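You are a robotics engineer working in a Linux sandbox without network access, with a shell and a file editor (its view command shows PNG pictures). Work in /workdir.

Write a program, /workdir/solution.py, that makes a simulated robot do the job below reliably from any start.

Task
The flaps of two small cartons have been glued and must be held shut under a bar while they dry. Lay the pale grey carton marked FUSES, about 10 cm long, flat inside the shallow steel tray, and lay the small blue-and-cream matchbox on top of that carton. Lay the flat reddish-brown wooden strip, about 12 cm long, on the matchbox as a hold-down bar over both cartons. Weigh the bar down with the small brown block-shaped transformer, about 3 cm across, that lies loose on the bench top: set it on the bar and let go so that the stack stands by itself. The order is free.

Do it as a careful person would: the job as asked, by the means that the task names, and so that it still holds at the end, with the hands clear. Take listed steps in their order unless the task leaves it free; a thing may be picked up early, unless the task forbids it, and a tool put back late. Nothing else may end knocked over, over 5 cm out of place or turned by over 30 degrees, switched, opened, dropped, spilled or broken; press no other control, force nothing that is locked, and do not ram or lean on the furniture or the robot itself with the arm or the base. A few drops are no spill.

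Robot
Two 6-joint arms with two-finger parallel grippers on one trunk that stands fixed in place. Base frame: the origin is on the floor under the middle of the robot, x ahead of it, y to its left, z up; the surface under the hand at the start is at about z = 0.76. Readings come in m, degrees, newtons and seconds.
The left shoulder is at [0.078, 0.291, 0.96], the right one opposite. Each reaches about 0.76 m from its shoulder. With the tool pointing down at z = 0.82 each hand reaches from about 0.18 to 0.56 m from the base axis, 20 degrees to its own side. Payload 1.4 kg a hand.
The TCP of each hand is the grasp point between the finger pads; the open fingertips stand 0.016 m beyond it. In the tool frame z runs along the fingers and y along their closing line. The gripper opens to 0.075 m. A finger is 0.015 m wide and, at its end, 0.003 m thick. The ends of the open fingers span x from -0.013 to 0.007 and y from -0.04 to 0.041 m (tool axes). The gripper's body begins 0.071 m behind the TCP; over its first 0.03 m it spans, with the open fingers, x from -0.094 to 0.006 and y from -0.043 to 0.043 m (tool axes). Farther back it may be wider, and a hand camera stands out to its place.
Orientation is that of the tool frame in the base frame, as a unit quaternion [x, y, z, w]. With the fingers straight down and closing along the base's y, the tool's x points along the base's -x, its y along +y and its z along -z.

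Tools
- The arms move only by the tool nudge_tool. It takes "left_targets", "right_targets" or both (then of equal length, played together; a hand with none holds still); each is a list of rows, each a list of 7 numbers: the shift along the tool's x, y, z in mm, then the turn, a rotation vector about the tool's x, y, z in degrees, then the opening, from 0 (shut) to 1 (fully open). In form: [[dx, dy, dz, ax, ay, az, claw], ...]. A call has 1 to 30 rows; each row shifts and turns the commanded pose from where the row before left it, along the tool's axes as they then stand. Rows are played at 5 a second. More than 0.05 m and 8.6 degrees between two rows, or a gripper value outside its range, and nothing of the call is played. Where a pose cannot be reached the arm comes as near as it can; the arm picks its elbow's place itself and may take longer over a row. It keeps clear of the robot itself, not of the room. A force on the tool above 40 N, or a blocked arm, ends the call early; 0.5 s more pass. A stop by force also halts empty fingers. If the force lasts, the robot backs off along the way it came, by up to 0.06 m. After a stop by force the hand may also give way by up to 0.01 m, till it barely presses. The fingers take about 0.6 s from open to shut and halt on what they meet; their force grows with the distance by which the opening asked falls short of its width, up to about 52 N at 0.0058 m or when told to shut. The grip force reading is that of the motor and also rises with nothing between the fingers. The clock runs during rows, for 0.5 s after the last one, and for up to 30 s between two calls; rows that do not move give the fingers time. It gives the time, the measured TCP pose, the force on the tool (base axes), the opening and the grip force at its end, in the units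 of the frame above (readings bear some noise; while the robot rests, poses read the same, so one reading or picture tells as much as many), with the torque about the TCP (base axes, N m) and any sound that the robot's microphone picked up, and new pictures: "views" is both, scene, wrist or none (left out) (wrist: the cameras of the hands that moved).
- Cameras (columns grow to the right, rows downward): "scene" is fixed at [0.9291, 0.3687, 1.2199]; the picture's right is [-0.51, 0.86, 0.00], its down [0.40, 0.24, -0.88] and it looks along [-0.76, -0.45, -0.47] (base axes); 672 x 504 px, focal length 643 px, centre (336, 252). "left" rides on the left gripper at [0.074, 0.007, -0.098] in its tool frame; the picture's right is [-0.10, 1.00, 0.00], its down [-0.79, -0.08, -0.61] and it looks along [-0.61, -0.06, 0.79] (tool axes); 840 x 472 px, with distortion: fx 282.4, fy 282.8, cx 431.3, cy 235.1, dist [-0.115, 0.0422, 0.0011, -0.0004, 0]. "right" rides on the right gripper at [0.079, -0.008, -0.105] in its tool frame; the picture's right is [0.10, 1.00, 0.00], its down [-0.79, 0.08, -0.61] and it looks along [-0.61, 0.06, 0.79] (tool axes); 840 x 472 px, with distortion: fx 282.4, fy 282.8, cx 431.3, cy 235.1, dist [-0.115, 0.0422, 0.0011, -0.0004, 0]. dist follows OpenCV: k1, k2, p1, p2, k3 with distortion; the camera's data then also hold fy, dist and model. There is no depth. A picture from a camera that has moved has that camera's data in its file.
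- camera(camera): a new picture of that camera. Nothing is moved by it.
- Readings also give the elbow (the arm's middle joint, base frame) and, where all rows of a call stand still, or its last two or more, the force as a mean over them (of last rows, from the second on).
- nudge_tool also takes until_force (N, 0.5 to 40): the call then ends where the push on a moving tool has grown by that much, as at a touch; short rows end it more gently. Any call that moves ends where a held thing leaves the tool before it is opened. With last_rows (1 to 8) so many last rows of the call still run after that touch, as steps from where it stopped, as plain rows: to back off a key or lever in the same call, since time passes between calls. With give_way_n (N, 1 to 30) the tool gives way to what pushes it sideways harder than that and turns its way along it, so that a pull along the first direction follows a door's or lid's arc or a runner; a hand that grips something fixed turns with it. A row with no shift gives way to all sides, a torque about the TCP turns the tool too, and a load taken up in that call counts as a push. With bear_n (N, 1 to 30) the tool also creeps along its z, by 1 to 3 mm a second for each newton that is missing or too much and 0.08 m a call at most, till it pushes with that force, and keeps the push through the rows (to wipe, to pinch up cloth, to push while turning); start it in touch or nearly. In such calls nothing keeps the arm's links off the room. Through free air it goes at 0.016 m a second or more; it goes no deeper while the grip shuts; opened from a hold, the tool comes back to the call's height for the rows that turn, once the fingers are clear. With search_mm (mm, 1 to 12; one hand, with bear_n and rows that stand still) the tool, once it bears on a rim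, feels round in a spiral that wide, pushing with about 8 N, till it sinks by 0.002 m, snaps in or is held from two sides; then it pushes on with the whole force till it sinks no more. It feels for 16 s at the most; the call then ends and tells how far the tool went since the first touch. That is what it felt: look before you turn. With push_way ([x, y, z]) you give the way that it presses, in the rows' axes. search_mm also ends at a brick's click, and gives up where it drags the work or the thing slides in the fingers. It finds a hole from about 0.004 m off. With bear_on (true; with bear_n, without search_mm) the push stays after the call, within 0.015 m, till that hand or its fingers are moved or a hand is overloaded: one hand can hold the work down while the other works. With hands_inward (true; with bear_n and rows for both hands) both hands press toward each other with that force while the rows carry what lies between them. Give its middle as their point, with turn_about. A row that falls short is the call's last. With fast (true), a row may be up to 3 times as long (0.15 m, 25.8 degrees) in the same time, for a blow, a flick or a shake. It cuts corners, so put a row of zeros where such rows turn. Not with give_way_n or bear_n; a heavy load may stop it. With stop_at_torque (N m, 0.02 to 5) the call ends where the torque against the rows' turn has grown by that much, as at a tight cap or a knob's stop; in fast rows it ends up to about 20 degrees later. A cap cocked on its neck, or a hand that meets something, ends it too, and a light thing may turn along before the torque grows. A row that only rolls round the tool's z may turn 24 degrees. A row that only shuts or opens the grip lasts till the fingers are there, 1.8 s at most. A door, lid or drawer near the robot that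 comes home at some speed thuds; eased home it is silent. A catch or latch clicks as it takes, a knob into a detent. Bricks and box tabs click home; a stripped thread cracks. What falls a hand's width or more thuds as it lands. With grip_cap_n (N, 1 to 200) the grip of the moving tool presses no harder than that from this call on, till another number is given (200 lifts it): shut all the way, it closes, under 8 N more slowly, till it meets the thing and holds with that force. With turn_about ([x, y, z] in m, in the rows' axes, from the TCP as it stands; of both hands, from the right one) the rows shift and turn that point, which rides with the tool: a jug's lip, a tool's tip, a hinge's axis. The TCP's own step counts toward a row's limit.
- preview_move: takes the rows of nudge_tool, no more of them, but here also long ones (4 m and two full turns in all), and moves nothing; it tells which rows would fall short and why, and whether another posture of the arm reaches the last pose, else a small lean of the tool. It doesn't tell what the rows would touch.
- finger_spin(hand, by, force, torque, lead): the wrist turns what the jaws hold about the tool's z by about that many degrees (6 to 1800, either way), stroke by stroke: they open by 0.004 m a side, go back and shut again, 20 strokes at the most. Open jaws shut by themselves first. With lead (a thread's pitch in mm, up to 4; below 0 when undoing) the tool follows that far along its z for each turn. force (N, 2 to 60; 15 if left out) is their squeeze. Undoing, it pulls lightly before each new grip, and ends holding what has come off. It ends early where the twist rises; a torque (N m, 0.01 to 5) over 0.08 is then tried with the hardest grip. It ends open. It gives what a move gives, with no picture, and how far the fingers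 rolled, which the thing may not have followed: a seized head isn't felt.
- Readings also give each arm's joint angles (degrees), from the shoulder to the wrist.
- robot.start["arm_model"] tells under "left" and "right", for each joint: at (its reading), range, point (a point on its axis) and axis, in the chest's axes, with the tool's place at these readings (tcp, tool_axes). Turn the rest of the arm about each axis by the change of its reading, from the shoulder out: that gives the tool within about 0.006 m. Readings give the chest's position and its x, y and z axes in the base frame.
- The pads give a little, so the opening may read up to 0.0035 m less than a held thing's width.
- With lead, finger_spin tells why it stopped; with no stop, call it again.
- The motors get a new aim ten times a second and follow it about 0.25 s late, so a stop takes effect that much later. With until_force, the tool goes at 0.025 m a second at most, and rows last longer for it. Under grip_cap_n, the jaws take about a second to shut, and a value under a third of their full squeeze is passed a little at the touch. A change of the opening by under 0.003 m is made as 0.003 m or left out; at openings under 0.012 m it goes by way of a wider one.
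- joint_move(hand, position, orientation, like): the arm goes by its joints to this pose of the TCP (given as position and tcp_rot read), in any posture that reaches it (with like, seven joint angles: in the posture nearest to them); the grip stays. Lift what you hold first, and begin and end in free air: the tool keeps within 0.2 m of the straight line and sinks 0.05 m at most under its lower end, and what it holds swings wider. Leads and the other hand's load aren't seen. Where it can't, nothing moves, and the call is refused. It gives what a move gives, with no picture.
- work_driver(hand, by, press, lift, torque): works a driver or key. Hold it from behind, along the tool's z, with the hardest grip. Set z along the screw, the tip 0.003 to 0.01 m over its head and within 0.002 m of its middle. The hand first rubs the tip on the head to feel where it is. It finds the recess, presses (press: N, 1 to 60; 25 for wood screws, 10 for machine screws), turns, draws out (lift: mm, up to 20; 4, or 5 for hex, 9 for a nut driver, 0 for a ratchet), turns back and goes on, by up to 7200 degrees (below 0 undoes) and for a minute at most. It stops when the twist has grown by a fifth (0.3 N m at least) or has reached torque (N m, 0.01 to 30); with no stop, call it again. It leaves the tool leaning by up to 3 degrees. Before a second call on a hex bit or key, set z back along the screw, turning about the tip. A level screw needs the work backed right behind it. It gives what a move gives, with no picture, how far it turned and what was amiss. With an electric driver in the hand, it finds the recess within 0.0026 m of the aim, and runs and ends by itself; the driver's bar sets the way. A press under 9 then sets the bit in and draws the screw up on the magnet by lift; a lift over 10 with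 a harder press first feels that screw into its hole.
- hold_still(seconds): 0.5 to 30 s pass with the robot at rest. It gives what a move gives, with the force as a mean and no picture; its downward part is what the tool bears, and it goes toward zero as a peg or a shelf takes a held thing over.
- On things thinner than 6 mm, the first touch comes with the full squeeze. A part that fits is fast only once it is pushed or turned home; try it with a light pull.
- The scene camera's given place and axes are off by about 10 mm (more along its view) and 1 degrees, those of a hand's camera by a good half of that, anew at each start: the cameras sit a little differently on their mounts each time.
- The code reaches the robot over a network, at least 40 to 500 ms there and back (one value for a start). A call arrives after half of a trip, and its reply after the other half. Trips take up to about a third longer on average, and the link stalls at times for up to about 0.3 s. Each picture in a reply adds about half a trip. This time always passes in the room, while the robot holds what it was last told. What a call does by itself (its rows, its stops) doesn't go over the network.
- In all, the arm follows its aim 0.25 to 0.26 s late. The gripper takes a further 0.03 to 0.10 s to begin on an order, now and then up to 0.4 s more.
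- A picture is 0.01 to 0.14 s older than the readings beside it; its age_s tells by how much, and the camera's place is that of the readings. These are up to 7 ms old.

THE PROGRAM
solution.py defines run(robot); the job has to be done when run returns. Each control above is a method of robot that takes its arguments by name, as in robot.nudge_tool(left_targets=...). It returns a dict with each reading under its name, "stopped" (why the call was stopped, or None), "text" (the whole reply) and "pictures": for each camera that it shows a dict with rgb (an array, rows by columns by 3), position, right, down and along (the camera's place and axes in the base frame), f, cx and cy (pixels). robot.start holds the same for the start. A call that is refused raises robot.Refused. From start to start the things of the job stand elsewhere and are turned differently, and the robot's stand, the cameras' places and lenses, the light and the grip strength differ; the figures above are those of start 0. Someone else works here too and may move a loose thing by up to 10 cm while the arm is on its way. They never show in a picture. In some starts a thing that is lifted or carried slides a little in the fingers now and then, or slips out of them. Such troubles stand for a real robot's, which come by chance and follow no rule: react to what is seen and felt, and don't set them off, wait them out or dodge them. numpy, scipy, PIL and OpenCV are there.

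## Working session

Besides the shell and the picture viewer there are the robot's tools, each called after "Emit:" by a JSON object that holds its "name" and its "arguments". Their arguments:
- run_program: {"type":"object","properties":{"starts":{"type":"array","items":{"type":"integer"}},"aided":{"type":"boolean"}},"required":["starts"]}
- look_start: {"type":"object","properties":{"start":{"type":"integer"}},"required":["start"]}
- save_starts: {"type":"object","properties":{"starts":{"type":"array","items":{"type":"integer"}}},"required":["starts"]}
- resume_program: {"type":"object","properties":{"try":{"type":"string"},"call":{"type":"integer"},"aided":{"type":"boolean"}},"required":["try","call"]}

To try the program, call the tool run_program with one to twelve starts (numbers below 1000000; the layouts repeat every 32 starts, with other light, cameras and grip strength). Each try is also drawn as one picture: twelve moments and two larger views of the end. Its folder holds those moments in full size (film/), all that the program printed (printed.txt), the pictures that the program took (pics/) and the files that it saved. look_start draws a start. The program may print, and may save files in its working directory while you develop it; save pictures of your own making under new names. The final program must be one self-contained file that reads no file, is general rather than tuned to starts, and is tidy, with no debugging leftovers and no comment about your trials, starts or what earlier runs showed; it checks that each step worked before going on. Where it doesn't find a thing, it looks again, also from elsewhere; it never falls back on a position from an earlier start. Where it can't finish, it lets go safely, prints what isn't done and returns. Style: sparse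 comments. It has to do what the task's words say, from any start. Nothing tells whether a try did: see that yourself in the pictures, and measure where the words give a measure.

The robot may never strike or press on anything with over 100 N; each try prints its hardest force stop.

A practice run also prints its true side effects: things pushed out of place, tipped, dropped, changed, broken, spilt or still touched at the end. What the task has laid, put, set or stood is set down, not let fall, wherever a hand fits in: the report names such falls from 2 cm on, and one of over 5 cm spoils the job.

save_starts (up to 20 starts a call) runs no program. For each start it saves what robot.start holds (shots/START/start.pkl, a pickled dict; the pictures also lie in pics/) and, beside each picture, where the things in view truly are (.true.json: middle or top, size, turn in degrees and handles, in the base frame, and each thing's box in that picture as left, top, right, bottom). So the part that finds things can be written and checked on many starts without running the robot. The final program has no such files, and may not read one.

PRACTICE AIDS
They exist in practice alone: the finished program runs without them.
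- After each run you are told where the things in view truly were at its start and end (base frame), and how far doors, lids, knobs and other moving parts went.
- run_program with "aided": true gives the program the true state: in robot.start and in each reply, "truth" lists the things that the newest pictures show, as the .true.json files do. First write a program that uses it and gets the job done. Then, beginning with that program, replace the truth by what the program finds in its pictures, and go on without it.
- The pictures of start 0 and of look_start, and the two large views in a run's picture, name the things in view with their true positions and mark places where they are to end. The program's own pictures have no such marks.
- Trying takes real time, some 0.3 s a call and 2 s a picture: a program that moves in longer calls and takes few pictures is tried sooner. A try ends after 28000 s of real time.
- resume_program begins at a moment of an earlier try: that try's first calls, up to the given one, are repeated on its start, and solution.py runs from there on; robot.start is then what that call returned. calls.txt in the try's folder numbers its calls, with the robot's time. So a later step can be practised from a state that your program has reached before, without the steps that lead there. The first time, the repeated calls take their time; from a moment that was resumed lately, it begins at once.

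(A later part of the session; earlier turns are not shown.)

```bash
cd /workdir; sed -n 620,1130p solution.py
```

```text
        elif name == "transformer":
            self.rough, self.fine = transformer_edges(0.012), transformer_edges(0.009)
        else:
            self.rough, self.fine = (box_edges(size, spacing, 0.002) for spacing in (max(size[0] / 5, 0.012), 0.011))
        spots = []
        for axis, side in itertools.product(range(3), (-1, 1)):
            grid = np.unique(box_points(size * np.where(np.arange(3) == axis, 0, 0.72), size[0] / 5), axis=0)
            normal = side * np.eye(3)[axis]
            spots += [(p + normal * size / 2, normal * size.prod() / size[axis] / len(grid)) for p in grid]
        self.spots = np.array(spots)

    def rater(self, view, edges=slice(None), spots=slice(None)):
        """A function that rates poses in the camera's frame by colour inside and outside, and by edges."""
        own = np.dstack([view.shares[self.name], np.ones_like(view.free)]) * view.free[..., None]
        ridges = np.dstack([view.ridges, np.ones_like(view.free)]) * view.free[..., None]
        edges, spots = self.rough[edges].astype(np.float32), self.spots[spots].astype(np.float32)

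        def mean(values, weights):
            total = (values * weights[..., None]).sum(1)
            return total[:, 0] / (total[:, 1] + 0.1 * weights.sum(1) + 1e-9)

        def rate(poses):
            poses = poses.astype(np.float32)
            eye = inverse(poses)[:, None, :3, 3].astype(np.float32)
            pixels = view.project(carry(poses, edges[:, 0]))
            steps = view.project(carry(poses, edges[:, 0] + edges[:, 1])) - pixels
            length = np.hypot(steps[..., 0], steps[..., 1]) + 1e-6
            normals = steps[..., ::-1] * np.float32([1, -1]) / length[..., None]
            normals *= np.sign((normals * (pixels - view.project(poses[:, None, :3, 3]))).sum(-1, keepdims=True))
            first, second = (((eye - edges[:, 0]) * edges[:, k]).sum(-1) > 0 for k in (2, 3))
            nx, ny = np.moveaxis(normals, -1, 0)
            cos, sin, free = np.moveaxis(look_up(ridges, pixels), -1, 0)
            edge = mean(np.stack([cos * (nx * nx - ny * ny) + 2 * sin * nx * ny, free], -1), length * (first | second))
            margin = np.maximum(2.5, 0.002 * view.focal[0] / poses[:, 2, 3])[:, None, None]
            within, outside = (mean(look_up(own, pixels + side * margin * normals), length * (first ^ second))
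                               for side in (-1, 1))
            area = np.maximum((unit(eye - spots[:, 0]) * spots[:, 1]).sum(-1), 0)
            inside = mean(look_up(own, view.project(carry(poses, spots[:, 0]))), area)
            return 0.5 * inside + 0.7 * within - 0.9 * outside + 0.8 * edge

        return rate


class Skin:
    """The pattern on a thing's faces as one picture showed it, to know the thing's pose again by."""

    def __init__(self, view, name, where):
        self.frame, size, eye = view.frame, np.array(SIZES[name]), inverse(where)[:3, 3]
        normals = np.diag(np.sign(eye))
        grids = [np.unique(box_points((size - 0.004) * (normal == 0), size.sum() / 55), axis=0) + normal * size / 2
                 for normal in normals]
        face = np.repeat(range(3), [len(grid) for grid in grids])
        points = np.concatenate(grids)
        seen = look_up(self.pattern(view), view.project(carry(where, points)))
        weights = seen[:, 3] * (unit(eye - points) * normals[face]).sum(1)
        keep = weights > 0.2
        self.points, self.colours, self.weights = points[keep].astype(np.float32), seen[keep, :3], weights[keep]
        self.faces = np.eye(3, dtype=np.float32)[face[keep]]

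    @staticmethod
    def pattern(view):
        return np.dstack([blur(view.colour, 1.5) / GRAIN, view.free])

    def rater(self, view):
        """A function that tells how well the pattern correlates with the picture at given poses."""
        pattern, noise = self.pattern(view), 0.3 * self.weights.sum() + 1e-9

        def rate(poses):
            seen = look_up(pattern, view.project(carry(poses.astype(np.float32), self.points)))
            weights = (seen[..., 3] * self.weights).astype(np.float32)[..., None]
            shares = np.swapaxes(weights * self.faces, 1, 2)
            shares /= shares.sum(2, keepdims=True) + 1e-6
            a, b = (colours - self.faces @ (shares @ colours) for colours in (seen[..., :3], self.colours))
            aa, bb, ab = ((weights * p * q).sum((1, 2)) for p, q in ((a, a), (b, b), (a, b)))
            return ab / np.sqrt((aa + noise) * (bb + noise))

        return rate


# ---------------------------------------------------------------- planning

SHOULDER_PLATE = (pose(pos=[0.0, 0.0, 0.828]), (0.325, 0.88, 0.07))
TALL_SIDE = (pose(turn(2, -12 * DEG), [0.47, -0.62, 0.93]), (0.5, 0.5, 0.34))
CLUTTER_TOP = BENCH + 0.025
TIP_CLEARANCE, GRIP_DEPTH, JAW_ROOM = 0.0038, 0.013, 0.011


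def solids(name, where):
    """A thing as boxes."""
    x, y, z = SIZES[name]
    if name != "tray":
        return [(where, (x, y, z))]
    parts = [([0, 0, (TRAY_FLOOR - z) / 2], (x, y, TRAY_FLOOR))]
    for sign in (-1, 1):
        parts += [([sign * (x - TRAY_WALL) / 2, 0, 0], (TRAY_WALL, y, z)),
                  ([0, sign * (y - TRAY_WALL) / 2, 0], (x, TRAY_WALL, z))]
    return [(where @ pose(pos=offset), size) for offset, size in parts]


def clearances(arm, tcp, balls, boxes, floor=BENCH):
    """Per TCP pose: the room left to the boxes, the floor, the robot's trunk and the tall things at the side."""
    links = arm_shape(arm.base, arm.joints(tcp))[1]
    links = np.concatenate([links, (links[:, :1] + links[:, 1:2]) / 2], 1)
    points = np.concatenate([carry(tcp, balls[:, :3]), links], 1)
    radii = np.r_[balls[:, 3], 0.05, 0.05, 0.06, 0.04]
    trunk, side, *rooms = [(box_distance(points, *box) - radii).min(-1) for box in [SHOULDER_PLATE, TALL_SIDE, *boxes]]
    return np.min([trunk, *rooms], 0), (points[..., 2] - radii).min(-1) - floor, trunk, side


def pose_cost(arm, tcp, gap, boxes, rise, headroom=0.03):
    """How awkward it is to work at these poses and to rise from them."""
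    readings = np.stack([tcp, tcp @ inverse(arm.error)])
    slack, limit = np.minimum(arm.margins(readings), arm.margins(raised(readings, rise)))
    cost = np.mean(8 * np.exp(-np.maximum(slack, 0) / 0.015) + 3 * np.exp(-np.maximum(limit, 0) / (6 * DEG)), 0)
    cost[limit[0] < 2 * DEG] = np.inf
    good = np.isfinite(cost)
    if good.any():
        balls = hand_balls(gap)
        room, _, trunk, side = clearances(arm, tcp[good], balls, boxes)
        for above in raised(tcp[good], headroom), lifted(tcp[good], headroom + 0.03):
            trunk = np.minimum(trunk, clearances(arm, above, balls, [])[2])
        body = np.minimum(*clearances(arm, tcp[good], balls[balls[:, 2] < -0.04], boxes)[:2])
        sight = box_distance(carry(tcp[good], SIGHT_LINE), *SHOULDER_PLATE).min(-1)
        extra = (4 * np.exp(-room / 0.003) + 6 * np.exp(-body / 0.008) + 8 * np.exp(-trunk / 0.008)
                 + (np.maximum(0.03 - side, 0) / 0.025) ** 2 + 6 * np.exp(-np.maximum(sight, 0) / 0.008))
        cost[good] += np.where((room < 0) | (body < 0.002) | (trunk < 0.004), np.inf, extra)
    return cost


def upright(where, size):
    """The same box with its axes renamed so that z points most nearly up."""
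    k = np.abs(where[2, :3]).argmax()
    order = [(k + 1) % 3, (k + 2) % 3, k]
    rot = where[:3, :3][:, order]
    if rot[2, 2] < 0:
        rot = rot * [1, -1, -1]
    return pose(rot, where[:3, 3]), np.array(size)[order]


def tip_pose(point, yaw, lean):
    """TCP poses that put the pads over a point and the lowest corner of the fingertips at its height."""
    rot = tool_axes(yaw, lean)
    tips = finger_points(0.0, FINGER[:1, 0]).reshape(-1, 3)
    pos = point - rot @ PAD
    pos[..., 2] = point[2] - (rot[..., 2, :] @ tips.T).min(-1)
    return pose(rot, pos)


def top_of(name, where):
    """The height of the face that bears other things."""
    height = upright(where, SIZES[name])[1][2]
    return where[2, 3] + (TRAY_FLOOR - height / 2 if name == "tray" else height / 2)


def twists(name):
    """The turns against its seat that a thing may be given, with their costs."""
    if name == "carton":
        angles = np.array([0, -4, 4, 180, 176, 184]) * DEG
        return angles, np.abs(wrap(angles, np.pi)) / (2 * DEG)
    angles = np.arange(0, 360, 15) * DEG
    off, square = np.abs(wrap(angles, np.pi)), np.abs(wrap(angles, np.pi / 2))
    weight = {"matchbox": 1.5, "strip": 4.0, "transformer": 0.6}[name]
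    return angles, weight * (np.sqrt(off) + (0 if name == "strip" else np.sqrt(square)))


def free_sweep(tcp, points):
    """Per TCP pose: how far to either side the path of the shutting jaws is free of these points."""
    x, y, z = np.moveaxis(carry(inverse(tcp), points), -1, 0)
    front, back = (np.interp(-z, -FINGER[:, 0], FINGER[:, i]) for i in (1, 2))
    swept = (z < FINGER[0, 0] + 0.001) & (x < front + 0.0015) & (x > back - 0.0015)
    return np.where(swept, np.abs(y), 1).min(-1, initial=1)


def grasps(arms, frame, size, boxes):
    """Every way to take an upright box from above, as dicts with a cost."""
    leans = np.arange(-45, 51, 5) * DEG
    point = frame[:3, 3] + max(TIP_CLEARANCE - size[2] / 2, size[2] / 2 - GRIP_DEPTH) * UP
    others = np.concatenate([np.zeros((0, 3))] + [carry(box, box_points(extent, 0.003)) for box, extent in boxes])
    others = others[np.linalg.norm(others - point, axis=1) < 0.08]
    found = []
    for arm, quarter in itertools.product(arms, range(4)):
        width = size[1 - quarter % 2]
        if width > FULL_GAP - 0.01:
            continue
        tcp = tip_pose(point, np.full(len(leans), heading(frame) + quarter * np.pi / 2), leans)
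        gaps = [min(FULL_GAP, width + 2 * room) for room in (JAW_ROOM, 0.007, 0.004)]
        costs = np.array([pose_cost(arm, tcp, gap, boxes, 0.015) + 1.2 * i for i, gap in enumerate(gaps)])
        costs[np.array(gaps)[:, None] / 2 + 0.005 > free_sweep(tcp, others)] = np.inf
        for i, lean in enumerate(leans):
            cost = costs[:, i].min() + ((lean + 5 * DEG) / (25 * DEG)) ** 2 + 15 * width
            if np.isfinite(cost):
                found.append(dict(arm=arm, holds=inverse(tcp[i]) @ frame, width=width,
                                  gap=gaps[costs[:, i].argmin()], cost=cost))
    return found


def set_down(grasp, name, spot, boxes, turns):
    """The cheapest turn for a held thing at a spot, and its cost."""
    angles, costs = turns
    tcp = spot @ pose(turn(2, angles)) @ inverse(grasp["holds"])
    costs = costs + pose_cost(grasp["arm"], tcp, grasp["width"] + 0.008, boxes, 0.03 if name == "carton" else 0.015)
    return angles[costs.argmin()], costs.min()


def best_grasp(options, name, spot, boxes, turns):
    """The grasp that is cheapest together with setting the thing down at the spot."""
    best, lowest = None, np.inf
    for option in sorted(options, key=lambda o: o["cost"]):
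        if option["cost"] >= lowest:
            break
        cost = option["cost"] + set_down(option, name, spot, boxes, turns)[1]
        if cost < lowest:
            best, lowest = option, cost
    return best


def best_pull(arms, frame, size, ways, boxes, whim):
    """The cheapest way to set the shut fingertips on an upright box and draw it along one of the ways."""
    swings, leans = np.mgrid[-100:101:25, -45:46:15].reshape(2, -1) * DEG
    body, best = carry(frame, box_points(size, 0.01)), None
    for rank, way in enumerate(ways):
        swept = body + np.linspace(0.3, 1, 6)[:, None, None] * way
        room = min([box_distance(swept, *box).min() for box in boxes], default=1)
        if room < 0.002:
            continue
        # Pressed too near a leading edge, the box would tip over it instead of sliding.
        along = unit(way) @ frame[:3, :2]
        inner = np.maximum(size[:2] / 2 - np.maximum(0.85 * size[2] * np.abs(along), 0.007), 0)
        lead, corner = unit(way) * np.min(inner / (np.abs(along) + 0.01)), frame[:3, :2] @ (inner * np.sign(along))
        for arm, (odd, offset) in itertools.product(arms, [(0, 0.3 * lead), (1, lead), (3, corner)]):
            point = frame[:3, 3] + offset + size[2] / 2 * UP
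            tcp = tip_pose(point, np.arctan2(*(point - arm.base)[1::-1]) + swings, leans)
            costs = sum(pose_cost(arm, end, 0.0, boxes, 0.015, 0.012) for end in (tcp, shifted(tcp, way)))
            costs += (leans / (30 * DEG)) ** 2 + 0.3 * np.abs(swings) + 0.3 * rank + 6 * np.exp(-room / 0.012)
            costs += odd + whim()
            if costs.min() < (best["cost"] if best else np.inf):
                best = dict(arm=arm, holds=inverse(tcp[costs.argmin()]) @ frame, way=way, cost=costs.min())
    return best


def route(arm, goal, balls, boxes):
    """Stations of the lowest way to the goal that clears the bench and what lies on it."""
    start = arm.read
    best, lowest = [goal], np.inf
    heights = (0, 0.015, 0.03, 0.05, 0.08, 0.13)
    starts, goals = ({height: arm.above(end, height) for height in heights} for end in (start, goal))
    for first, second in sorted(itertools.product(heights, heights), key=sum):
        a, b = starts[first], goals[second]
        qa, qb = arm.joints(a), arm.joints(b)
        path = arm.tcp(qa + np.linspace(0, 1, 24)[:, None] * (qb - qa))
        room, above, _, side = clearances(arm, path, balls, boxes, CLUTTER_TOP)
        lack = max(0.016 - min(room.min(), above.min()), 0) + 0.2 * max(min(side[0], side[-1], 0.03) - side.min(), 0)
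        cost = first + second + 30 * lack
        if cost < lowest:
            best, lowest = [a] * bool(first) + [b] * bool(second) + [goal], cost
        if cost == first + second:
            break
    return best


# ---------------------------------------------------------------- where things are

def spread_of(*sigmas):
    """A covariance from sigmas in mm and degrees."""
    return np.diag((np.array(sigmas) * np.repeat([0.001, DEG], 3)) ** 2)


def level_spread(where, slide, height, tilt, spin):
    """A covariance in a pose's own axes from sigmas along and about the upright."""
    axes = np.kron(np.eye(2), where[:3, :3].T)
    return axes @ spread_of(slide, slide, height, tilt, tilt, spin) @ axes.T


class Belief:
    """A Kalman filter over frames, each given in its parent: hands, cameras and things."""

    def __init__(self, names):
        self.rows = {name: slice(6 * i, 6 * i + 6) for i, name in enumerate(names)}
        self.spread = np.zeros((6 * len(names),) * 2)
        self.parent, self.mean = {}, {}

    def place(self, name, parent, where, spread=None):
        self.parent[name], self.mean[name] = parent, where
        if spread is not None:
            self.spread[self.rows[name]] = self.spread[:, self.rows[name]] = 0
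            self.loosen(name, spread)

    def copy(self):
        twin = Belief(self.rows)
        twin.spread, twin.parent, twin.mean = self.spread.copy(), dict(self.parent), dict(self.mean)
        return twin

    def loosen(self, name, spread):
        self.spread[self.rows[name], self.rows[name]] += spread

    def trace(self, name):
        if name is None:
            return np.eye(4), np.zeros((6, len(self.spread)))
        where, slope = self.trace(self.parent[name])
        slope = step_change(self.mean[name]) @ slope
        if name in self.rows:
            slope[:, self.rows[name]] += np.eye(6)
        return where @ self.mean[name], slope

    def relate(self, name, frame=None):
        """A pose in some frame, and how it moves with the state."""
        (a, slope_a), (b, slope_b) = self.trace(frame), self.trace(name)
        where = inverse(a) @ b
        return where, slope_b - step_change(where) @ slope_a

    def at(self, name, frame=None):
        return self.relate(name, frame)[0]

    def doubt(self, name, frame=None):
        slope = self.relate(name, frame)[1]
        return slope @ self.spread @ slope.T + 1e-12 * np.eye(6)

    def attach(self, name, parent):
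        self.mean[name], slope = self.relate(name, parent)
        self.parent[name] = parent
        change = np.eye(len(self.spread))
        change[self.rows[name]] = slope
        self.spread = change @ self.spread @ change.T

    def learn(self, name, frame, where, information, pull=np.zeros(6)):
        """Take in a measurement of a pose, given as information and pull about `where`."""
        before, step, renamed = dict(self.mean), np.zeros(len(self.spread)), np.eye(len(self.spread))
        shift = slice(self.rows[name].start, self.rows[name].start + 3)
        for _ in range(3):
            now, slope = self.relate(name, frame)
            slope[:3] = (inverse(where) @ now)[:3, :3] @ slope[:3]
            slope = slope @ renamed
            cross = self.spread @ slope.T
            gain = cross @ np.linalg.inv(np.eye(6) + information @ slope @ cross)
            step = gain @ (pull - information @ (step_between(where, now) - slope @ step))
            for key in before.keys() & self.rows.keys():
                self.mean[key] = stepped(before[key], step[self.rows[key]])
            renamed[shift, shift] = (inverse(self.mean[name]) @ before[name])[:3, :3]
        spread = renamed @ (self.spread - gain @ information @ cross.T) @ renamed.T
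        self.spread = (spread + spread.T) / 2

    def wander(self, name, share, spread):
        """Let a frame forget that share of its offset from its parent."""
        keep, rows = np.sqrt(1 - share), self.rows[name]
        self.mean[name] = stepped(np.eye(4), keep * step_between(np.eye(4), self.mean[name]))
        self.spread[rows] *= keep
        self.spread[:, rows] *= keep
        self.loosen(name, share * spread)


HAND_DOUBT = spread_of(6, 6, 5, 2.3, 2.3, 2.6)
MOUNT_DOUBT = spread_of(4, 4, 7, 0.6, 0.6, 0.6)
SCENE_DOUBT = spread_of(10, 10, 18, 1.0, 1.0, 1.0)
ROUGH_DOUBT = spread_of(2.5, 2.5, 2.5, 3, 3, 3)
MODEL_DOUBT = spread_of(0.3, 0.3, 0.3, 0.3, 0.3, 0.3)
SEARCH_LOW, SEARCH_HIGH, SEARCH_STEP = np.array([0.12, -0.42]), np.array([0.78, 0.36]), 0.004
ABSENT, MATCH, SURE = 0.9, 1.25, 1.45
Sighting = collections.namedtuple("Sighting", "where information pull merit seen")


def search_grid(height):
    xs, ys = (np.arange(low, high, SEARCH_STEP) for low, high in zip(SEARCH_LOW, SEARCH_HIGH))
    return np.stack(np.meshgrid(xs, ys, [height], indexing="ij"), -1)[:, :, 0]


class World:
    """What the pictures have shown of the things, the hands and the cameras."""

    def __init__(self):
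        self.belief = Belief(["scene camera", "left", "right", "left camera", "right camera", *STACK])
        self.shapes = {name: Shape(name) for name in STACK}
        self.chance = np.random.default_rng(0)
        self.newest, self.skin = {}, None
        self.finger_fits = collections.Counter()
        self.casts = collections.defaultdict(list)
        self.last_place = dict.fromkeys(STACK, WORK_MIDDLE)
        self.bare = np.zeros(search_grid(BENCH).shape[:2], np.float32)

    def __contains__(self, name):
        return name in self.belief.mean

    def __getitem__(self, name):
        return self.belief.at(name)

    def boxes(self, but=None):
        return [box for name in STACK if name in self and name != but for box in solids(name, self[name])]

    def borne_by(self, name):
        """The things that rest on this one, directly or not."""
        direct = [other for other in STACK if self.belief.parent.get(other) == name]
        return direct + [upper for other in direct for upper in self.borne_by(other)]

    def lying(self, name):
        return upright(self[name], SIZES[name])

    def forget(self, name):
        if name in self:
            self.last_place[name] = self[name][:3, 3]
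        for other in STACK:
            if self.belief.parent.get(other) == name:
                self.belief.attach(other, None)
        self.belief.mean.pop(name, None)
        self.belief.parent.pop(name, None)

    def held(self):
        return [name for name in STACK if self.belief.parent.get(name) in ("left", "right")]

    def follow(self, hand, reading):
        """Move a hand to its reading; the farther it went, the less is known of the reading's error."""
        if hand not in self:
            self.belief.place(hand, hand + " reading", np.eye(4), HAND_DOUBT)
        else:
            step = step_between(self.belief.mean[hand + " reading"], reading)
            way = np.linalg.norm(step[:3]) / 0.15 + np.linalg.norm(step[3:]) / 1.5
            self.belief.wander(hand, min(0.03 * min(20 * way, 1) + 0.45 * way ** 2, 0.6), HAND_DOUBT)
        self.belief.place(hand + " reading", None, reading)

    def take_in(self, camera, picture, hand, gap):
        """A picture made ready for matching, with the working hand blanked out."""
        view = self.newest[camera] = View(picture)
        view.frame = camera + " camera"
        if camera == "scene" and view.frame in self:
            self.belief.loosen(view.frame, 0.003 * SCENE_DOUBT)
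        elif camera == "scene":
            self.belief.place(view.frame, None, view.stated, SCENE_DOUBT)
        elif view.frame not in self:
            self.belief.place(view.frame, hand, inverse(self[hand + " reading"]) @ view.stated, MOUNT_DOUBT)
        if camera == hand and not self.held() and self.finger_fits[hand] < 4:
            self.finger_fits[hand] += self.fit_fingers(view, hand, gap)
        parts = [rings[i:i + 2] for rings in finger_points(gap, FINGER[:, 0]) for i in range(len(rings) - 1)]
        parts += [box_points(size, 1) + middle for size, middle in HAND_BODY[:1 if camera == hand else None]]
        margin = 2.5 if self.finger_fits[hand] else 12
        for part in parts:
            view.cover(carry(self.belief.at(hand, view.frame), part.reshape(-1, 3)), margin)
        bench, share = view.bench_colour(self[view.frame])
        self.casts[camera].append([*bench[1:], share ** 3 + 1e-9])
        casts = np.array(self.casts[camera])
        bench[1:] = np.average(casts[:, :2], 0, casts[:, 2])
        view.interpret(bench)
        return view

    def fit_fingers(self, view, hand, gap):
        """Find how the camera sits on its mount from the dark outline of the fingers."""
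        edges = finger_edges(gap)
        where = expected = self.belief.at(hand, view.frame)
        spread = self.belief.doubt(hand, view.frame)
        shown, rim, points, _, _, normals, _ = edge_lines(view, edges, expected)
        clear = np.arctan2(points[:, 1], points[:, 2]) < 0.4
        outline, light = shown & rim & clear, view.colour[..., 0].copy()

        def contrast(poses):
            pixels, reach = view.project(carry(poses, edges[outline, 0])), 2.5 * normals[outline]
            return 2 * np.clip(look_up(light, pixels + reach) - look_up(light, pixels - reach), -0.2, 0.6).mean((1, 2))

        if not self.finger_fits[hand]:
            where = best_pose(contrast, expected, spread, self.chance)
        where, information, pull, agree = fit_edges(view, edges, where, expected, spread, lambda _: clear, dark=True)
        good = agree > 0.45 and contrast(where[None])[0] > 0.6
        if good:
            self.belief.learn(hand, view.frame, where, information, pull)
        return int(good)

    def matcher(self, view, name, expected):
        """A function that rates a thing's poses near the expected one, and one that tells which points show."""
        shape = self.shapes[name]
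        boxes = [(box, np.array(size) + (0.005 if other in self.held() else 0.001))
                 for other in STACK if other != name and other in self
                 for box, size in solids(other, self.belief.at(other, view.frame))]
        boxes.append((inverse(self[view.frame]) @ SHOULDER_PLATE[0], SHOULDER_PLATE[1]))

        def unhidden(points):
            return ~np.any([points[:, 2] < 0.03] + [behind(points, *box) for box in boxes], 0)

        edges, spots = (unhidden(carry(expected, samples[:, 0])) for samples in (shape.rough, shape.spots))
        outline = shape.rater(view, edges, spots)
        if name not in self.held() or view.frame != self.skin.frame:
            return outline, unhidden
        pattern = self.skin.rater(view)
        return lambda poses: outline(poses) + 1.5 * np.maximum(pattern(poses), 0) ** 2, unhidden

    def share_in_view(self, view, name, where, unhidden):
        shown, _, points, pixels, steps = edge_lines(view, self.shapes[name].fine, where)[:5]
        length = np.linalg.norm(steps, axis=1) * shown
        return length @ (unhidden(points) * look_up(view.free, pixels)[:, 0]) / (length.sum() + 1e-9)

    def sight(self, view, name, expected, spread, tries=1200):
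        """The best match of a thing near a pose in the camera's frame."""
        shape = self.shapes[name]
        rate, unhidden = self.matcher(view, name, expected)
        where = best_pose(rate, expected, spread, self.chance, tries)
        where, information, pull, agree = fit_edges(view, shape.fine, where, expected, spread, unhidden,
                                                    shape.rounding, shape.bright_line)
        soften = np.linalg.inv(np.eye(6) + information @ MODEL_DOUBT * (6 if name == "tray" else 1))
        return Sighting(where, soften @ information, soften @ pull, float(rate(where[None])[0] + agree),
                        self.share_in_view(view, name, where, unhidden))

    def from_above(self, view, kind, grid):
        points = carry(inverse(self[view.frame]), grid.reshape(-1, 3)).reshape(grid.shape)
        return look_up(view.shares[kind] * view.free, view.project(points))[..., 0] * (points[..., 2] > 0.05)

    def bare_spots(self, name):
        """Places on the bench that were seen to be bare and have room for a thing and the fingers."""
        grid, reach = search_grid(BENCH), np.hypot(*SIZES[name][:2]) / 2
        room = cv2.distanceTransform(np.pad(blur(self.bare, 1.5) > 0.4, 1).astype(np.uint8), cv2.DIST_L2, 5)[1:-1, 1:-1]
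        spots = grid[::4, ::4][room[::4, ::4] * SEARCH_STEP > reach + 0.01]
        apart = np.min([box_distance(spots, *box) for box in self.boxes(name)] + [np.ones(len(spots))], 0)
        return spots[apart > reach + 0.02]

    def candidates(self, view, name, height, count):
        """Places at a height where a patch of the thing's colour and size shows."""
        grid = search_grid(height)
```

```bash
cd /workdir; sed -n 1130,1710p solution.py
```

```text
        grid = search_grid(height)
        plane = self.from_above(view, name, grid)
        radius = 0.3 * np.sqrt(SIZES[name][0] * SIZES[name][1]) / SEARCH_STEP
        patch = blur(plane, radius) - blur(plane, 2.2 * radius)
        peaks = (patch == cv2.dilate(patch, np.ones((7, 7)))) & (patch > 0.04)
        return grid[peaks][np.argsort(-patch[peaks])[:count]]

    def slack(self, name, amount):
        """How a thing may have moved, by about that many mm and degrees: in the jaws, or on what bears it."""
        hand = self.belief.parent[name]
        if name not in self.held():
            return level_spread(self[name], amount, 0.05, 0.05, amount)
        axes = np.kron(np.eye(2), self.belief.at(name, hand)[:3, :3].T)
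        return axes @ spread_of(0.8 * amount, 0.1, 0.8 * amount, 0.2, 1.2 * amount ** 0.6, 0.2) @ axes.T

    def in_view(self, view):
        """The things that should show large enough to be matched, the largest first."""
        sizes = {}
        for name in STACK:
            if name in self:
                where = self.belief.at(name, view.frame)
                size = view.focal[0] * np.sqrt(SIZES[name][0] * SIZES[name][1]) / np.linalg.norm(where[:3, 3])
                if size > 18 and self.share_in_view(view, name, where, self.matcher(view, name, where)[1]) > 0.2:
                    sizes[name] = size
        return sorted(sizes, key=sizes.get, reverse=True)

    def rough_fit(self, view, names, hand):
        """A copy of the belief that is drawn to where these things, taken together, match best.

        If that takes a larger error of the hand than was thought possible, the belief allows for it.
        """
        if not names:
            return self.belief.copy()
        expected, slopes = map(np.array, zip(*(self.belief.relate(name, view.frame) for name in names)))
        rates = [self.matcher(view, name, where)[0] for name, where in zip(names, expected)]
        slope = np.concatenate(slopes)

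        def rate(poses):
            return sum(each(poses[:, i]) for i, each in enumerate(rates)) / len(rates) ** 0.5

        best = best_pose(rate, expected, slope @ self.belief.spread @ slope.T, self.chance, 800)
        for share in (0.5, 3) if hand else ():
            looser = self.belief.copy()
            looser.loosen(hand, share * HAND_DOUBT)
            wider = best_pose(rate, expected, slope @ looser.spread @ slope.T, self.chance)
            if rate(wider[None]) > max(rate(best[None]) + 0.25, 0.7 * len(rates) ** 0.5):
                self.belief, best = looser, wider
        guide = self.belief.copy()
        for name, where in zip(names, best):
            guide.learn(name, view.frame, where, np.linalg.inv(ROUGH_DOUBT))
        return guide

    def track(self, view, among, steady, hand=None):
        """Match known things, of which the steady ones can't have moved far.

        Returns those that were found and those that should show but don't.
        """
        found, missing = set(), set()
        names = [name for name in self.in_view(view) if name in among]
        for name in names:
            self.belief.loosen(name, self.slack(name, 1.0 if name in self.held() else 0.3))
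        guide = self.rough_fit(view, [name for name in names if name in steady], hand)

        def match(name, amount):
            spread = guide.doubt(name, view.frame) + self.slack(name, amount)
            return self.sight(view, name, guide.at(name, view.frame), spread, 1200 if amount > 3 else 400)

        for name in sorted(names, key=lambda name: (name not in steady, -match(name, 0).merit)):
            best, moved = match(name, 0), 0
            if best.seen < 0.25:
                continue
            calm = name in steady or bool(self.borne_by(name))
            for amount in (8, 18) if not calm else (2,) if name in self.held() else (2, 8, 18):
                wider = match(name, amount)
                shift, spin = np.linalg.norm(step_between(best.where, wider.where).reshape(2, 3), axis=1)
                enough = max(best.merit + 0.1 + 12 * shift + 0.4 * spin, SURE + 0.3 * (calm and amount > 8))
                if wider.merit > enough and wider.seen > 0.4:
                    best, moved = wider, amount
                if best.merit > (MATCH if calm else SURE):
                    break
            if best.merit > MATCH:
                for belief in (guide, self.belief):
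                    belief.loosen(name, self.slack(name, moved))
                    belief.learn(name, view.frame, best.where, best.information, best.pull)
                found.add(name)
            elif best.merit < ABSENT and best.seen > 0.5:
                missing.add(name)
        return found, missing

    def check(self, views):
        """Track the hold, then the whole scene, then what is near the hand; returns each round's verdicts."""
        wrist, scene = views
        held, hand = self.held(), self.belief.parent[wrist.frame]
        hold = self.track(wrist, held, ())
        far = self.track(scene, STACK, held, hand)
        for name in held:
            wrist.cover(carry(self.belief.at(name, wrist.frame), box_points(SIZES[name], 1)), 3)
        return hold, far, self.track(wrist, set(STACK) - set(held), far[0], None if far[0] & set(held) else hand)

    def guesses(self, view, name, tumbled):
        """Where a thing might lie: what bears it, its pose, the spread of that, and how unlikely it is."""
        size = np.array(SIZES[name])
        stances = [(np.eye(3), size[2], 0.0)]
        if tumbled:
            stances += [(turn(0, np.pi / 2), size[1], 0.2)] + [(turn(1, np.pi / 2), size[0], 0.3)] * int(size[0] < 0.06)
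        for rot, height, odd in stances:
            for spot in self.candidates(view, name, BENCH + height / 2, 5):
                where = pose(rot, spot)
                yield None, where, level_spread(where, 3 + 80 * size[0], 0.1, 0.1, 45), odd
                if tumbled and not odd:
                    yield None, raised(where, 0.01), level_spread(where, 3 + 80 * size[0], 8, 12, 45), 0.35
            for below in STACK[:-1] if tumbled else ():
                if below in self and below != name and below not in self.borne_by(name) + self.held():
                    where = pose(rot, [*self[below][:2, 3], top_of(below, self[below]) + height / 2])
                    yield below, where, level_spread(where, 200 * SIZES[below][0], 0.3, 0.3, 45), odd

    def seek(self, views, name, tumbled=False):
        """Search the pictures for a thing whose place is unknown; the match has to hold in all that show it."""
        before, trials = self.belief, []
        last = self[name][:3, 3] if name in self else self.last_place[name]

        def weigh(view):
            expected, spread = self.belief.at(name, view.frame), self.belief.doubt(name, view.frame)
            seen = self.sight(view, name, expected, spread)
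            if seen.merit > ABSENT:
                seen = max(seen, self.sight(view, name, seen.where, spread), key=lambda sighting: sighting.merit)
            if seen.seen < 0.35:
                return 0.0
            if seen.merit > MATCH:
                self.belief.learn(name, view.frame, seen.where, seen.information, seen.pull)
                self.belief.loosen(name, self.slack(name, 3))
            return max(seen.merit - SURE, -0.3) * min(1.0, 0.3 + seen.seen)

        for view in views:
            for below, where, spread, odd in list(self.guesses(view, name, tumbled)):
                self.belief = before.copy()
                self.belief.place(name, below, inverse(self.belief.at(below)) @ where, spread)
                evidence = weigh(view)
                if evidence > -0.1 and not self.clashes(name):
                    evidence += sum(weigh(other) for other in views if other is not view)
                    astray = max(np.linalg.norm((self[name][:3, 3] - last)[:2]) - 0.2, 0)
                    trials.append((evidence - odd - 2 * astray, self.belief))
                self.belief = before
        evidence, best = max(trials, key=lambda trial: trial[0], default=(0.0, None))
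        if evidence > 0.05:
            self.belief = best
        return evidence > 0.05

    def take_stock(self, views, tumbled):
        """Check all things against the pictures, and search for those that aren't where they were."""
        found, missing = (set().union(*sets) for sets in zip(*self.check(views)))
        found -= {name for name in missing if not self.belief.parent[name] and not self.borne_by(name)}
        # The tray matches least clearly, so it waits till the other things have fixed the cameras.
        wanted = [name for name in STACK[1:] + STACK[:1] if name not in self
                  or name in missing and not {name, *self.borne_by(name)} & {*found, *self.held()}]
        for name in 2 * wanted:
            if name not in found and self.seek(views, name, tumbled):
                found.add(name)
        for name in wanted:
            if not found & {name, *self.borne_by(name)}:
                self.forget(name)
        for view in views:
            self.bare = np.maximum(self.bare, self.from_above(view, "bench", search_grid(BENCH)))
        return found

    def clashes(self, name):
        """Whether a thing would fill the same room as another."""
        points = np.concatenate([carry(box, box_points(size, 0.008)) for box, size in solids(name, self[name])])
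        spared = [name, *self.borne_by(name), *self.held()]
        return any((box_distance(points, *box) < -0.004).mean() > 0.1 for other in STACK
                   if other in self and other not in spared for box in solids(other, self[other]))

    def shove(self, name, way):
        """A thing is being drawn that way over the bench."""
        where = shifted(self[name], way)
        self.belief.place(name, None, where, level_spread(where, 10, 0.3, 0.3, 10))

    def grip(self, name, hand):
        """The jaws have shut on a thing: it lies square and central between them."""
        view = self.newest[hand]
        self.skin = Skin(view, name, self.belief.at(name, view.frame))
        self.belief.attach(name, hand)
        where = self.belief.mean[name]
        across = np.abs(where[1, :3]).argmax()
        square = Rotation.align_vectors([0, np.sign(where[1, across]), 0], where[:3, across])[0].as_matrix()
        self.belief.mean[name] = pose(square @ where[:3, :3], where[:3, 3] * [1, 0, 1])
        axes = np.kron(np.eye(2), self.belief.mean[name][:3, :3].T)
        self.belief.place(name, hand, self.belief.mean[name], axes @ spread_of(2.5, 0.7, 2.5, 1.5, 3, 1.5) @ axes.T)

    def release(self, name, below):
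        """The jaws have opened: the thing lies level on another one or on the bench."""
        where = self[name]
        frame, size = self.lying(name)
        floor = top_of(below, self[below]) if below else BENCH
        level = pose(turn(2, heading(frame)), [*where[:2, 3], floor + size[2] / 2]) @ inverse(frame) @ where
        self.belief.place(name, below, inverse(self.belief.at(below)) @ level, level_spread(level, 3, 0.3, 0.3, 3))


# ---------------------------------------------------------------- the job

ANY_TURN = (np.arange(0, 360, 20) * DEG, np.zeros(18))
BOTH_REACH = np.array([0.42, -0.03, BENCH])


def under(name):
    return STACK[STACK.index(name) - 1]


class Job:
    """Builds the stack from the bottom up, and mends whatever goes wrong on the way."""

    def __init__(self, robot):
        self.rig, self.world = Rig(robot), World()
        self.failures, self.settings, self.drags = (collections.Counter() for _ in range(3))
        self.arm = self.rig.arms[0]
        self.width, self.source = 0.0, None
        self.handled, self.searches, self.layers = False, 0, 0

    # looking

    def views(self):
        """New pictures from the working hand and from the fixed camera."""
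        self.rig.call("hold_still", seconds=0.5)
        pictures = {camera: self.rig.picture(camera) for camera in (self.arm.name, "scene")}
        self.world.follow(self.arm.name, self.arm.read)
        return [self.world.take_in(*item, self.arm.name, self.arm.gap) for item in pictures.items()]

    def look(self, *needed):
        """Update from new pictures; tells whether one of the needed things showed where it should."""
        self.check_grip()
        verdicts = self.world.check(self.views())
        self.arm.error = self.world.belief.mean[self.arm.name]
        if any(missing & set(needed) and not found & set(needed) for found, missing in verdicts):
            raise Upset(f"the {needed[0]} is not where it was")
        return any(found & set(needed) for found, _ in verdicts)

    def survey(self, arm, point, height):
        """Look at a place from above, and at the whole bench with the fixed camera."""
        self.use(arm)
        way = (point - arm.base)[:2]
        place = arm.base[:2] + unit(way) * max(np.linalg.norm(way) - 0.6 * height, 0.2)
        self.travel(pose(tool_axes(np.arctan2(way[1], way[0]), 5 * DEG), [*place, BENCH + height]))
        return self.world.take_stock(self.views(), self.handled)

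    def search(self, name):
        """Look for a thing from a place not tried lately."""
        if self.searches == 6:
            raise Unfinished(f"the {name} was not found")
        point = self.world.last_place[name] + [[0, 0, 0], [0, 0, 0], [0.05, 0.13, 0], [-0.12, -0.1, 0],
                                               [0.1, -0.08, 0], [-0.1, 0.05, 0]][self.searches]
        arm = self.arm if self.world.held() else self.rig.arms[(self.searches + int(point[1] < -0.12)) % 2]
        height = 0.24 if self.searches < 2 else 0.17
        self.searches += 1
        self.survey(arm, np.clip(point, [0.22, -0.2, 0], [0.65, 0.2, 1]), height)
        if name in self.world:
            self.searches = 0

    # moving

    def use(self, arm):
        """Work with this arm, the other one parked."""
        for other in self.rig.arms:
            if other is not arm:
                other.park()
        self.arm = arm
        self.world.follow(arm.name, arm.read)

    def hand(self):
        """Where the working hand truly is."""
        self.world.follow(self.arm.name, self.arm.read)
        return self.world[self.arm.name]

    def aim(self, tcp, stiff=0.05):
        """The reading at which the working hand truly has this pose."""
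        return self.arm.within_reach(tcp @ inverse(self.world.belief.mean[self.arm.name]), stiff)

    def travel(self, tcp):
        balls, held = hand_balls(self.arm.claw * FULL_GAP if not self.world.held() else self.arm.gap), None
        for held in self.world.held():
            points = carry(self.world.belief.mean[held], box_points(SIZES[held]))
            balls = np.vstack([balls, np.c_[points, np.zeros(len(points))]])
        self.arm.go(*route(self.arm, self.aim(tcp, 0.1), balls, self.world.boxes(held)))

    def line_up(self, target, height, needed):
        """Come to rest that high over the target, as the hand's camera sees it."""
        planned = target()
        self.travel(lifted(planned, height + 0.035))
        self.arm.anchor()
        seen = self.look(*needed)
        for attempt in range(4):
            change = step_between(planned, target())
            if np.linalg.norm(change[:3]) > 0.025 or np.linalg.norm(change[3:]) > 15 * DEG:
                raise Upset("things have moved since the step was planned")
            self.arm.arrive(self.aim(raised(target(), height)), again=attempt > 0)
            seen |= self.look(*needed)
            off = np.linalg.norm((self.hand() - target())[:2, 3])
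            spin = abs(step_between(self.hand(), target())[5])
            if off < 0.002 + 0.0005 * attempt and spin < (2 + attempt) * DEG:
                break
        if off > 0.006 or (needed and not seen):
            raise Upset("the hand could not be lined up")

    def lower(self, target, needed, past=0.0, leeway=0.0):
        """Sink to the target, and see that the hand got there."""
        for _ in range(2):
            arrived = self.arm.descend(self.aim(raised(target(), -past)))
            self.look(*needed)
            off = (self.hand() - target())[:3, 3]
            if off[2] + min(past, 0) < 0.0025 or not arrived:
                break
        if off[2] > 0.006 + leeway or np.linalg.norm(off[:2]) > 0.007 + leeway / 2:
            raise Upset("the hand did not come down where it should")

    def rise(self, height):
        start = self.arm.read
        self.arm.go(*(self.arm.above(start, level) for level in (0.01, 0.022, height)), step=0.012)

    def check_grip(self):
        for name in self.world.held():
            if abs(self.arm.gap - self.width) > 0.005:
                self.world.forget(name)
                raise Upset(f"the {name} slipped out")

    # the state of the stack

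    def seat(self, name):
        """Where a thing belongs: on the middle of the one below, along the carton or the bar."""
        below = under(name)
        along = self.world.lying("carton" if name == "strip" else below)[0]
        height = top_of(below, self.world[below]) + self.world.lying(name)[1][2] / 2
        return pose(turn(2, heading(along)), [*self.world[below][:2, 3], height])

    def flat(self, name):
        """Whether a thing lies on its broad face; the weight will do on any if it can't be pulled over."""
        size = self.world.lying(name)[1]
        return size[2] == min(size) or name == "transformer" and self.drags[name] > 1

    def seated(self, name):
        if name not in self.world or under(name) not in self.world:
            return False
        frame, size = self.world.lying(name)
        off = inverse(self.seat(name)) @ frame
        if abs(off[2, 3]) > 0.004 or off[2, 2] < np.cos(5 * DEG) or not self.flat(name):
            return False
        if name == "carton":
            corners = carry(off, box_points(size, 1))[:, :2]
            return bool(np.all(np.abs(corners) < np.array(SIZES["tray"][:2]) / 2 + 0.001))
        leeway = 0.016 if self.world.borne_by(name) else min(0.007 + 0.002 * self.settings[name], 0.012)
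        return np.linalg.norm(off[:2, 3]) < leeway

    def next_thing(self):
        return next((name for name in STACK[1:] if name in self.world.held() or not self.seated(name)), None)

    def lying_over(self, name, frame, size, margin):
        """The highest of the things not yet stacked that reach over this box."""
        column = raised(frame, size[2] / 2 + 0.05), (size[0] + margin, size[1] + margin, 0.106)
        over = [other for other in STACK[STACK.index(self.next_thing()):] if other != name and other in self.world
                and (box_distance(carry(self.world[other], box_points(SIZES[other], 0.006)), *column) < 0).any()]
        return max(over, key=lambda other: self.world[other][2, 3], default=None)

    def in_the_way(self, name):
        size = self.world.lying(name)[1]
        return self.lying_over(name, raised(self.seat(name), -size[2]), size, 0.004)

    def destinations(self, name):
        """Where to put a thing, best first: its seat if that is ready, else bare places on the bench."""
        if name == self.next_thing() and under(name) in self.world and self.flat(name) and not self.in_the_way(name):
            yield under(name), lambda: self.seat(name), twists(name)
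        spots = self.world.bare_spots(name) + [0, 0, self.world.lying(name)[1][2] / 2]
        costs = np.linalg.norm(spots - BOTH_REACH, axis=1)
        costs += 0.3 * (np.linalg.norm((spots - self.world[name][:3, 3])[:, :2], axis=1) < 0.04)
        for spot in spots[np.argsort(costs)[:60:6]]:
            yield None, lambda spot=spot: pose(pos=spot), ANY_TURN

    # picking and placing

    def whim(self, name):
        """A random cost that grows with the failures, so that a failed plan isn't simply repeated."""
        return min(self.failures[name], 4) * self.world.chance.random()

    def plan(self, name):
        """The best grasp with a place to set the thing down; None if it has to be dragged first."""
        frame, size = self.world.lying(name)
        if not self.flat(name) and frame[2, 3] - size[2] / 2 < BENCH + 0.003:
            return None
        boxes = self.world.boxes(name)
        options = grasps(self.rig.arms, frame, size, boxes)
        for option in options:
            option["cost"] += self.whim(name)
        plans = (best_grasp(options, name, spot(), boxes, turns) for _, spot, turns in self.destinations(name))
        return next(filter(None, plans), None)

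    def ready(self, arm):
        """Work with this arm; False if its camera had to be set up first, so that plans may be stale."""
        if self.world.finger_fits[arm.name]:
            self.use(arm)
            return True
        self.survey(arm, WORK_MIDDLE, 0.2)
        self.world.finger_fits[arm.name] += 1
        return False

    def drag(self, name):
        """Draw a thing into the open with the fingertips, or pull it over if it stands on edge."""
        frame, size = self.world.lying(name)
        if self.flat(name):
            spots = self.world.bare_spots(name)
            ways = (spots - frame[:3, 3]) * [1, 1, 0]
            lengths = np.linalg.norm(ways, axis=1)
            order = np.argsort(np.linalg.norm(spots - BOTH_REACH, axis=1) + lengths)
            ways = ways[order][(lengths[order] > 0.04) & (lengths[order] < 0.16)][:48:4]
        else:
            ways = np.outer([-1, 1], frame[:3, size[:2].argmin()] * size[2])
        pull = best_pull(self.rig.arms, frame, size, ways, self.world.boxes(name), lambda: self.whim(name))
        if not pull or self.drags[name] > 3:
            raise Unfinished(f"the {name} is out of reach")
        if not self.ready(pull["arm"]):
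            return

        def target():
            return self.world.lying(name)[0] @ inverse(pull["holds"])

        self.arm.claw, self.width = 0.0, 0.03
        self.line_up(target, 0.008, [name])
        self.handled = True
        self.lower(target, [name], 0.002)
        self.drags[name] += 1
        self.world.shove(name, pull["way"])
        self.arm.wipe(pull["way"])
        self.recover()

    def take(self, name):
        if self.settings[name] > 6:
            raise Unfinished(f"the {name} could not be set in its place")
        grasp = self.plan(name)
        if not grasp:
            return self.drag(name)
        if not self.ready(grasp["arm"]):
            return
        self.arm.claw, self.width = grasp["gap"] / FULL_GAP, grasp["width"]
        depth = min(self.world.lying(name)[1][2], GRIP_DEPTH)

        def target():
            return self.world.lying(name)[0] @ inverse(grasp["holds"])

        self.world.belief.loosen(name, self.world.slack(name, 2))
        self.line_up(target, depth + 0.01, [name])
        self.handled = True
        self.lower(target, [name])
        self.arm.set_gap(0, grip_cap_n=GRIP_FORCE)
        level = self.world.lying(name)[0][2, 2] > np.cos(4 * DEG)
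        if not -0.004 < self.arm.gap - self.width < (0.0004 if level else 0.004):
            raise Upset(f"the fingers did not shut on the {name} alone")
        self.world.grip(name, self.arm.name)
        self.source = self.arm.read
        self.rise(0.03)
        self.look()

    def put(self, name):
        def holds():
            return inverse(self.world[self.arm.name]) @ self.world.lying(name)[0]

        for below, spot, turns in self.destinations(name):
            grasp = dict(arm=self.arm, holds=holds(), width=self.width)
            angle, cost = set_down(grasp, name, spot(), self.world.boxes(name), turns)
            if np.isfinite(cost):
                break
        else:
            self.put_back(name)
            raise Upset(f"there was no way to set the {name} down elsewhere")

        def target():
            return spot() @ pose(turn(2, angle)) @ inverse(holds())

        needed = STACK[:STACK.index(name)][::-1] if below else []
        self.line_up(target, 0.026 if below == "tray" else 0.011, needed)
        # The fingertips must open clear of the face below, or they would draw it along.
        tips = carry(target(), finger_points(self.width + JAW_ROOM, FINGER[:1, 0]))[..., 2].min()
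        room = tips - spot()[2, 3] + self.world.lying(name)[1][2] / 2
        self.lower(target, needed, np.clip(room - 0.0045, -0.002, 0.001), 0.004 * min(self.failures[name], 2))
        self.let_go(name, below)
        self.settings[name] += 1
        self.survey(self.arm, self.world[name][:3, 3], 0.18)

    def put_back(self, name):
        self.travel(lifted(self.source, 0.05))
        self.arm.arrive(raised(self.source, 0.02))
        self.arm.descend(self.source)
        self.let_go(name, None)

    def let_go(self, name, below):
        self.check_grip()
        self.arm.relax()
        self.hand()
        self.world.release(name, below)
        self.arm.set_gap(self.width + 2 * JAW_ROOM)
        self.rise(0.06)

    def recover(self):
        """Let go of all but a good hold, draw back and look at everything."""
        try:
            self.check_grip()
        except Upset:
            pass
        if not self.world.held() and self.arm.claw < 0.1:
            if self.arm.gap < 0.003:
                self.rise(0.03)
            self.arm.set_gap(self.width + 2 * JAW_ROOM)
        if not self.arm.parked:
            self.rise(0.03 if self.world.held() else max(0.03, 0.89 - self.arm.read[2, 3]))
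            self.arm.anchor()
        self.world.take_stock(self.views(), self.handled)

    def second_look(self):
        """If the stack seems to have lost a layer, look at it afresh before anything is undone."""
        def layers():
            return (STACK + [None]).index(self.next_thing()) - 1

        if layers() < self.layers and self.next_thing() not in self.world.held() and "tray" in self.world:
            for name in STACK[:self.layers + 1]:
                if name in self.world:
                    self.world.belief.loosen(name, self.world.slack(name, 4))
            self.survey(self.arm, self.world["tray"][:3, 3], 0.18)
        self.layers = layers()

    def advance(self):
        """Do the next step; True once the stack has been seen to stand with the hands away."""
        self.second_look()
        name = self.next_thing()
        unknown = [other for other in STACK[:STACK.index(name or STACK[-1]) + 1] if other not in self.world]
        if unknown:
            self.search(unknown[0])
        elif self.world.held():
            self.put(self.world.held()[0])
        elif name:
            name = self.in_the_way(name) or name
            self.take(self.lying_over(name, *self.world.lying(name), -0.004) or name)
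        else:
            found = self.survey(self.arm, self.world["tray"][:3, 3], 0.17)
            self.arm.park()
            return STACK[-1] in found and self.next_thing() is None
        return False

    def work(self):
        upset = False
        for _ in range(60):
            try:
                if upset:
                    self.recover()
                upset = False
                if self.advance():
                    return
            except (Upset, self.rig.robot.Refused) as reason:
                print("Trying again:", reason)
                self.failures[self.next_thing()] += 1
                upset = True
                if max(self.failures.values()) > 10:
                    break
        raise Unfinished("too many attempts failed")

    def give_up(self):
        """Put back whatever is held, and fold the arms."""
        for name in self.world.held():
            self.put_back(name)
        self.arm.park()


def run(robot):
    job = Job(robot)
    try:
        job.work()
    except Unfinished as reason:
        first = job.next_thing() or STACK[-1]
        print(f"Not done: {reason}. Not stacked: {', '.join(STACK[STACK.index(first):])}.")
        try:
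            job.give_up()
        except (Upset, robot.Refused) as trouble:
            print("Could not clear the hand:", trouble)
    else:
        print("Done: the carton, matchbox, strip and transformer stand stacked in the tray.")
```

```bash
cd /workdir; cp solution.py out/final_v2.py; grep -n "open(\|pickle\|truth\|imwrite\|import os" solution.py; python -m pyflakes solution.py 2>&1 | head
```

```text
python3.13: No module named pyflakes
```

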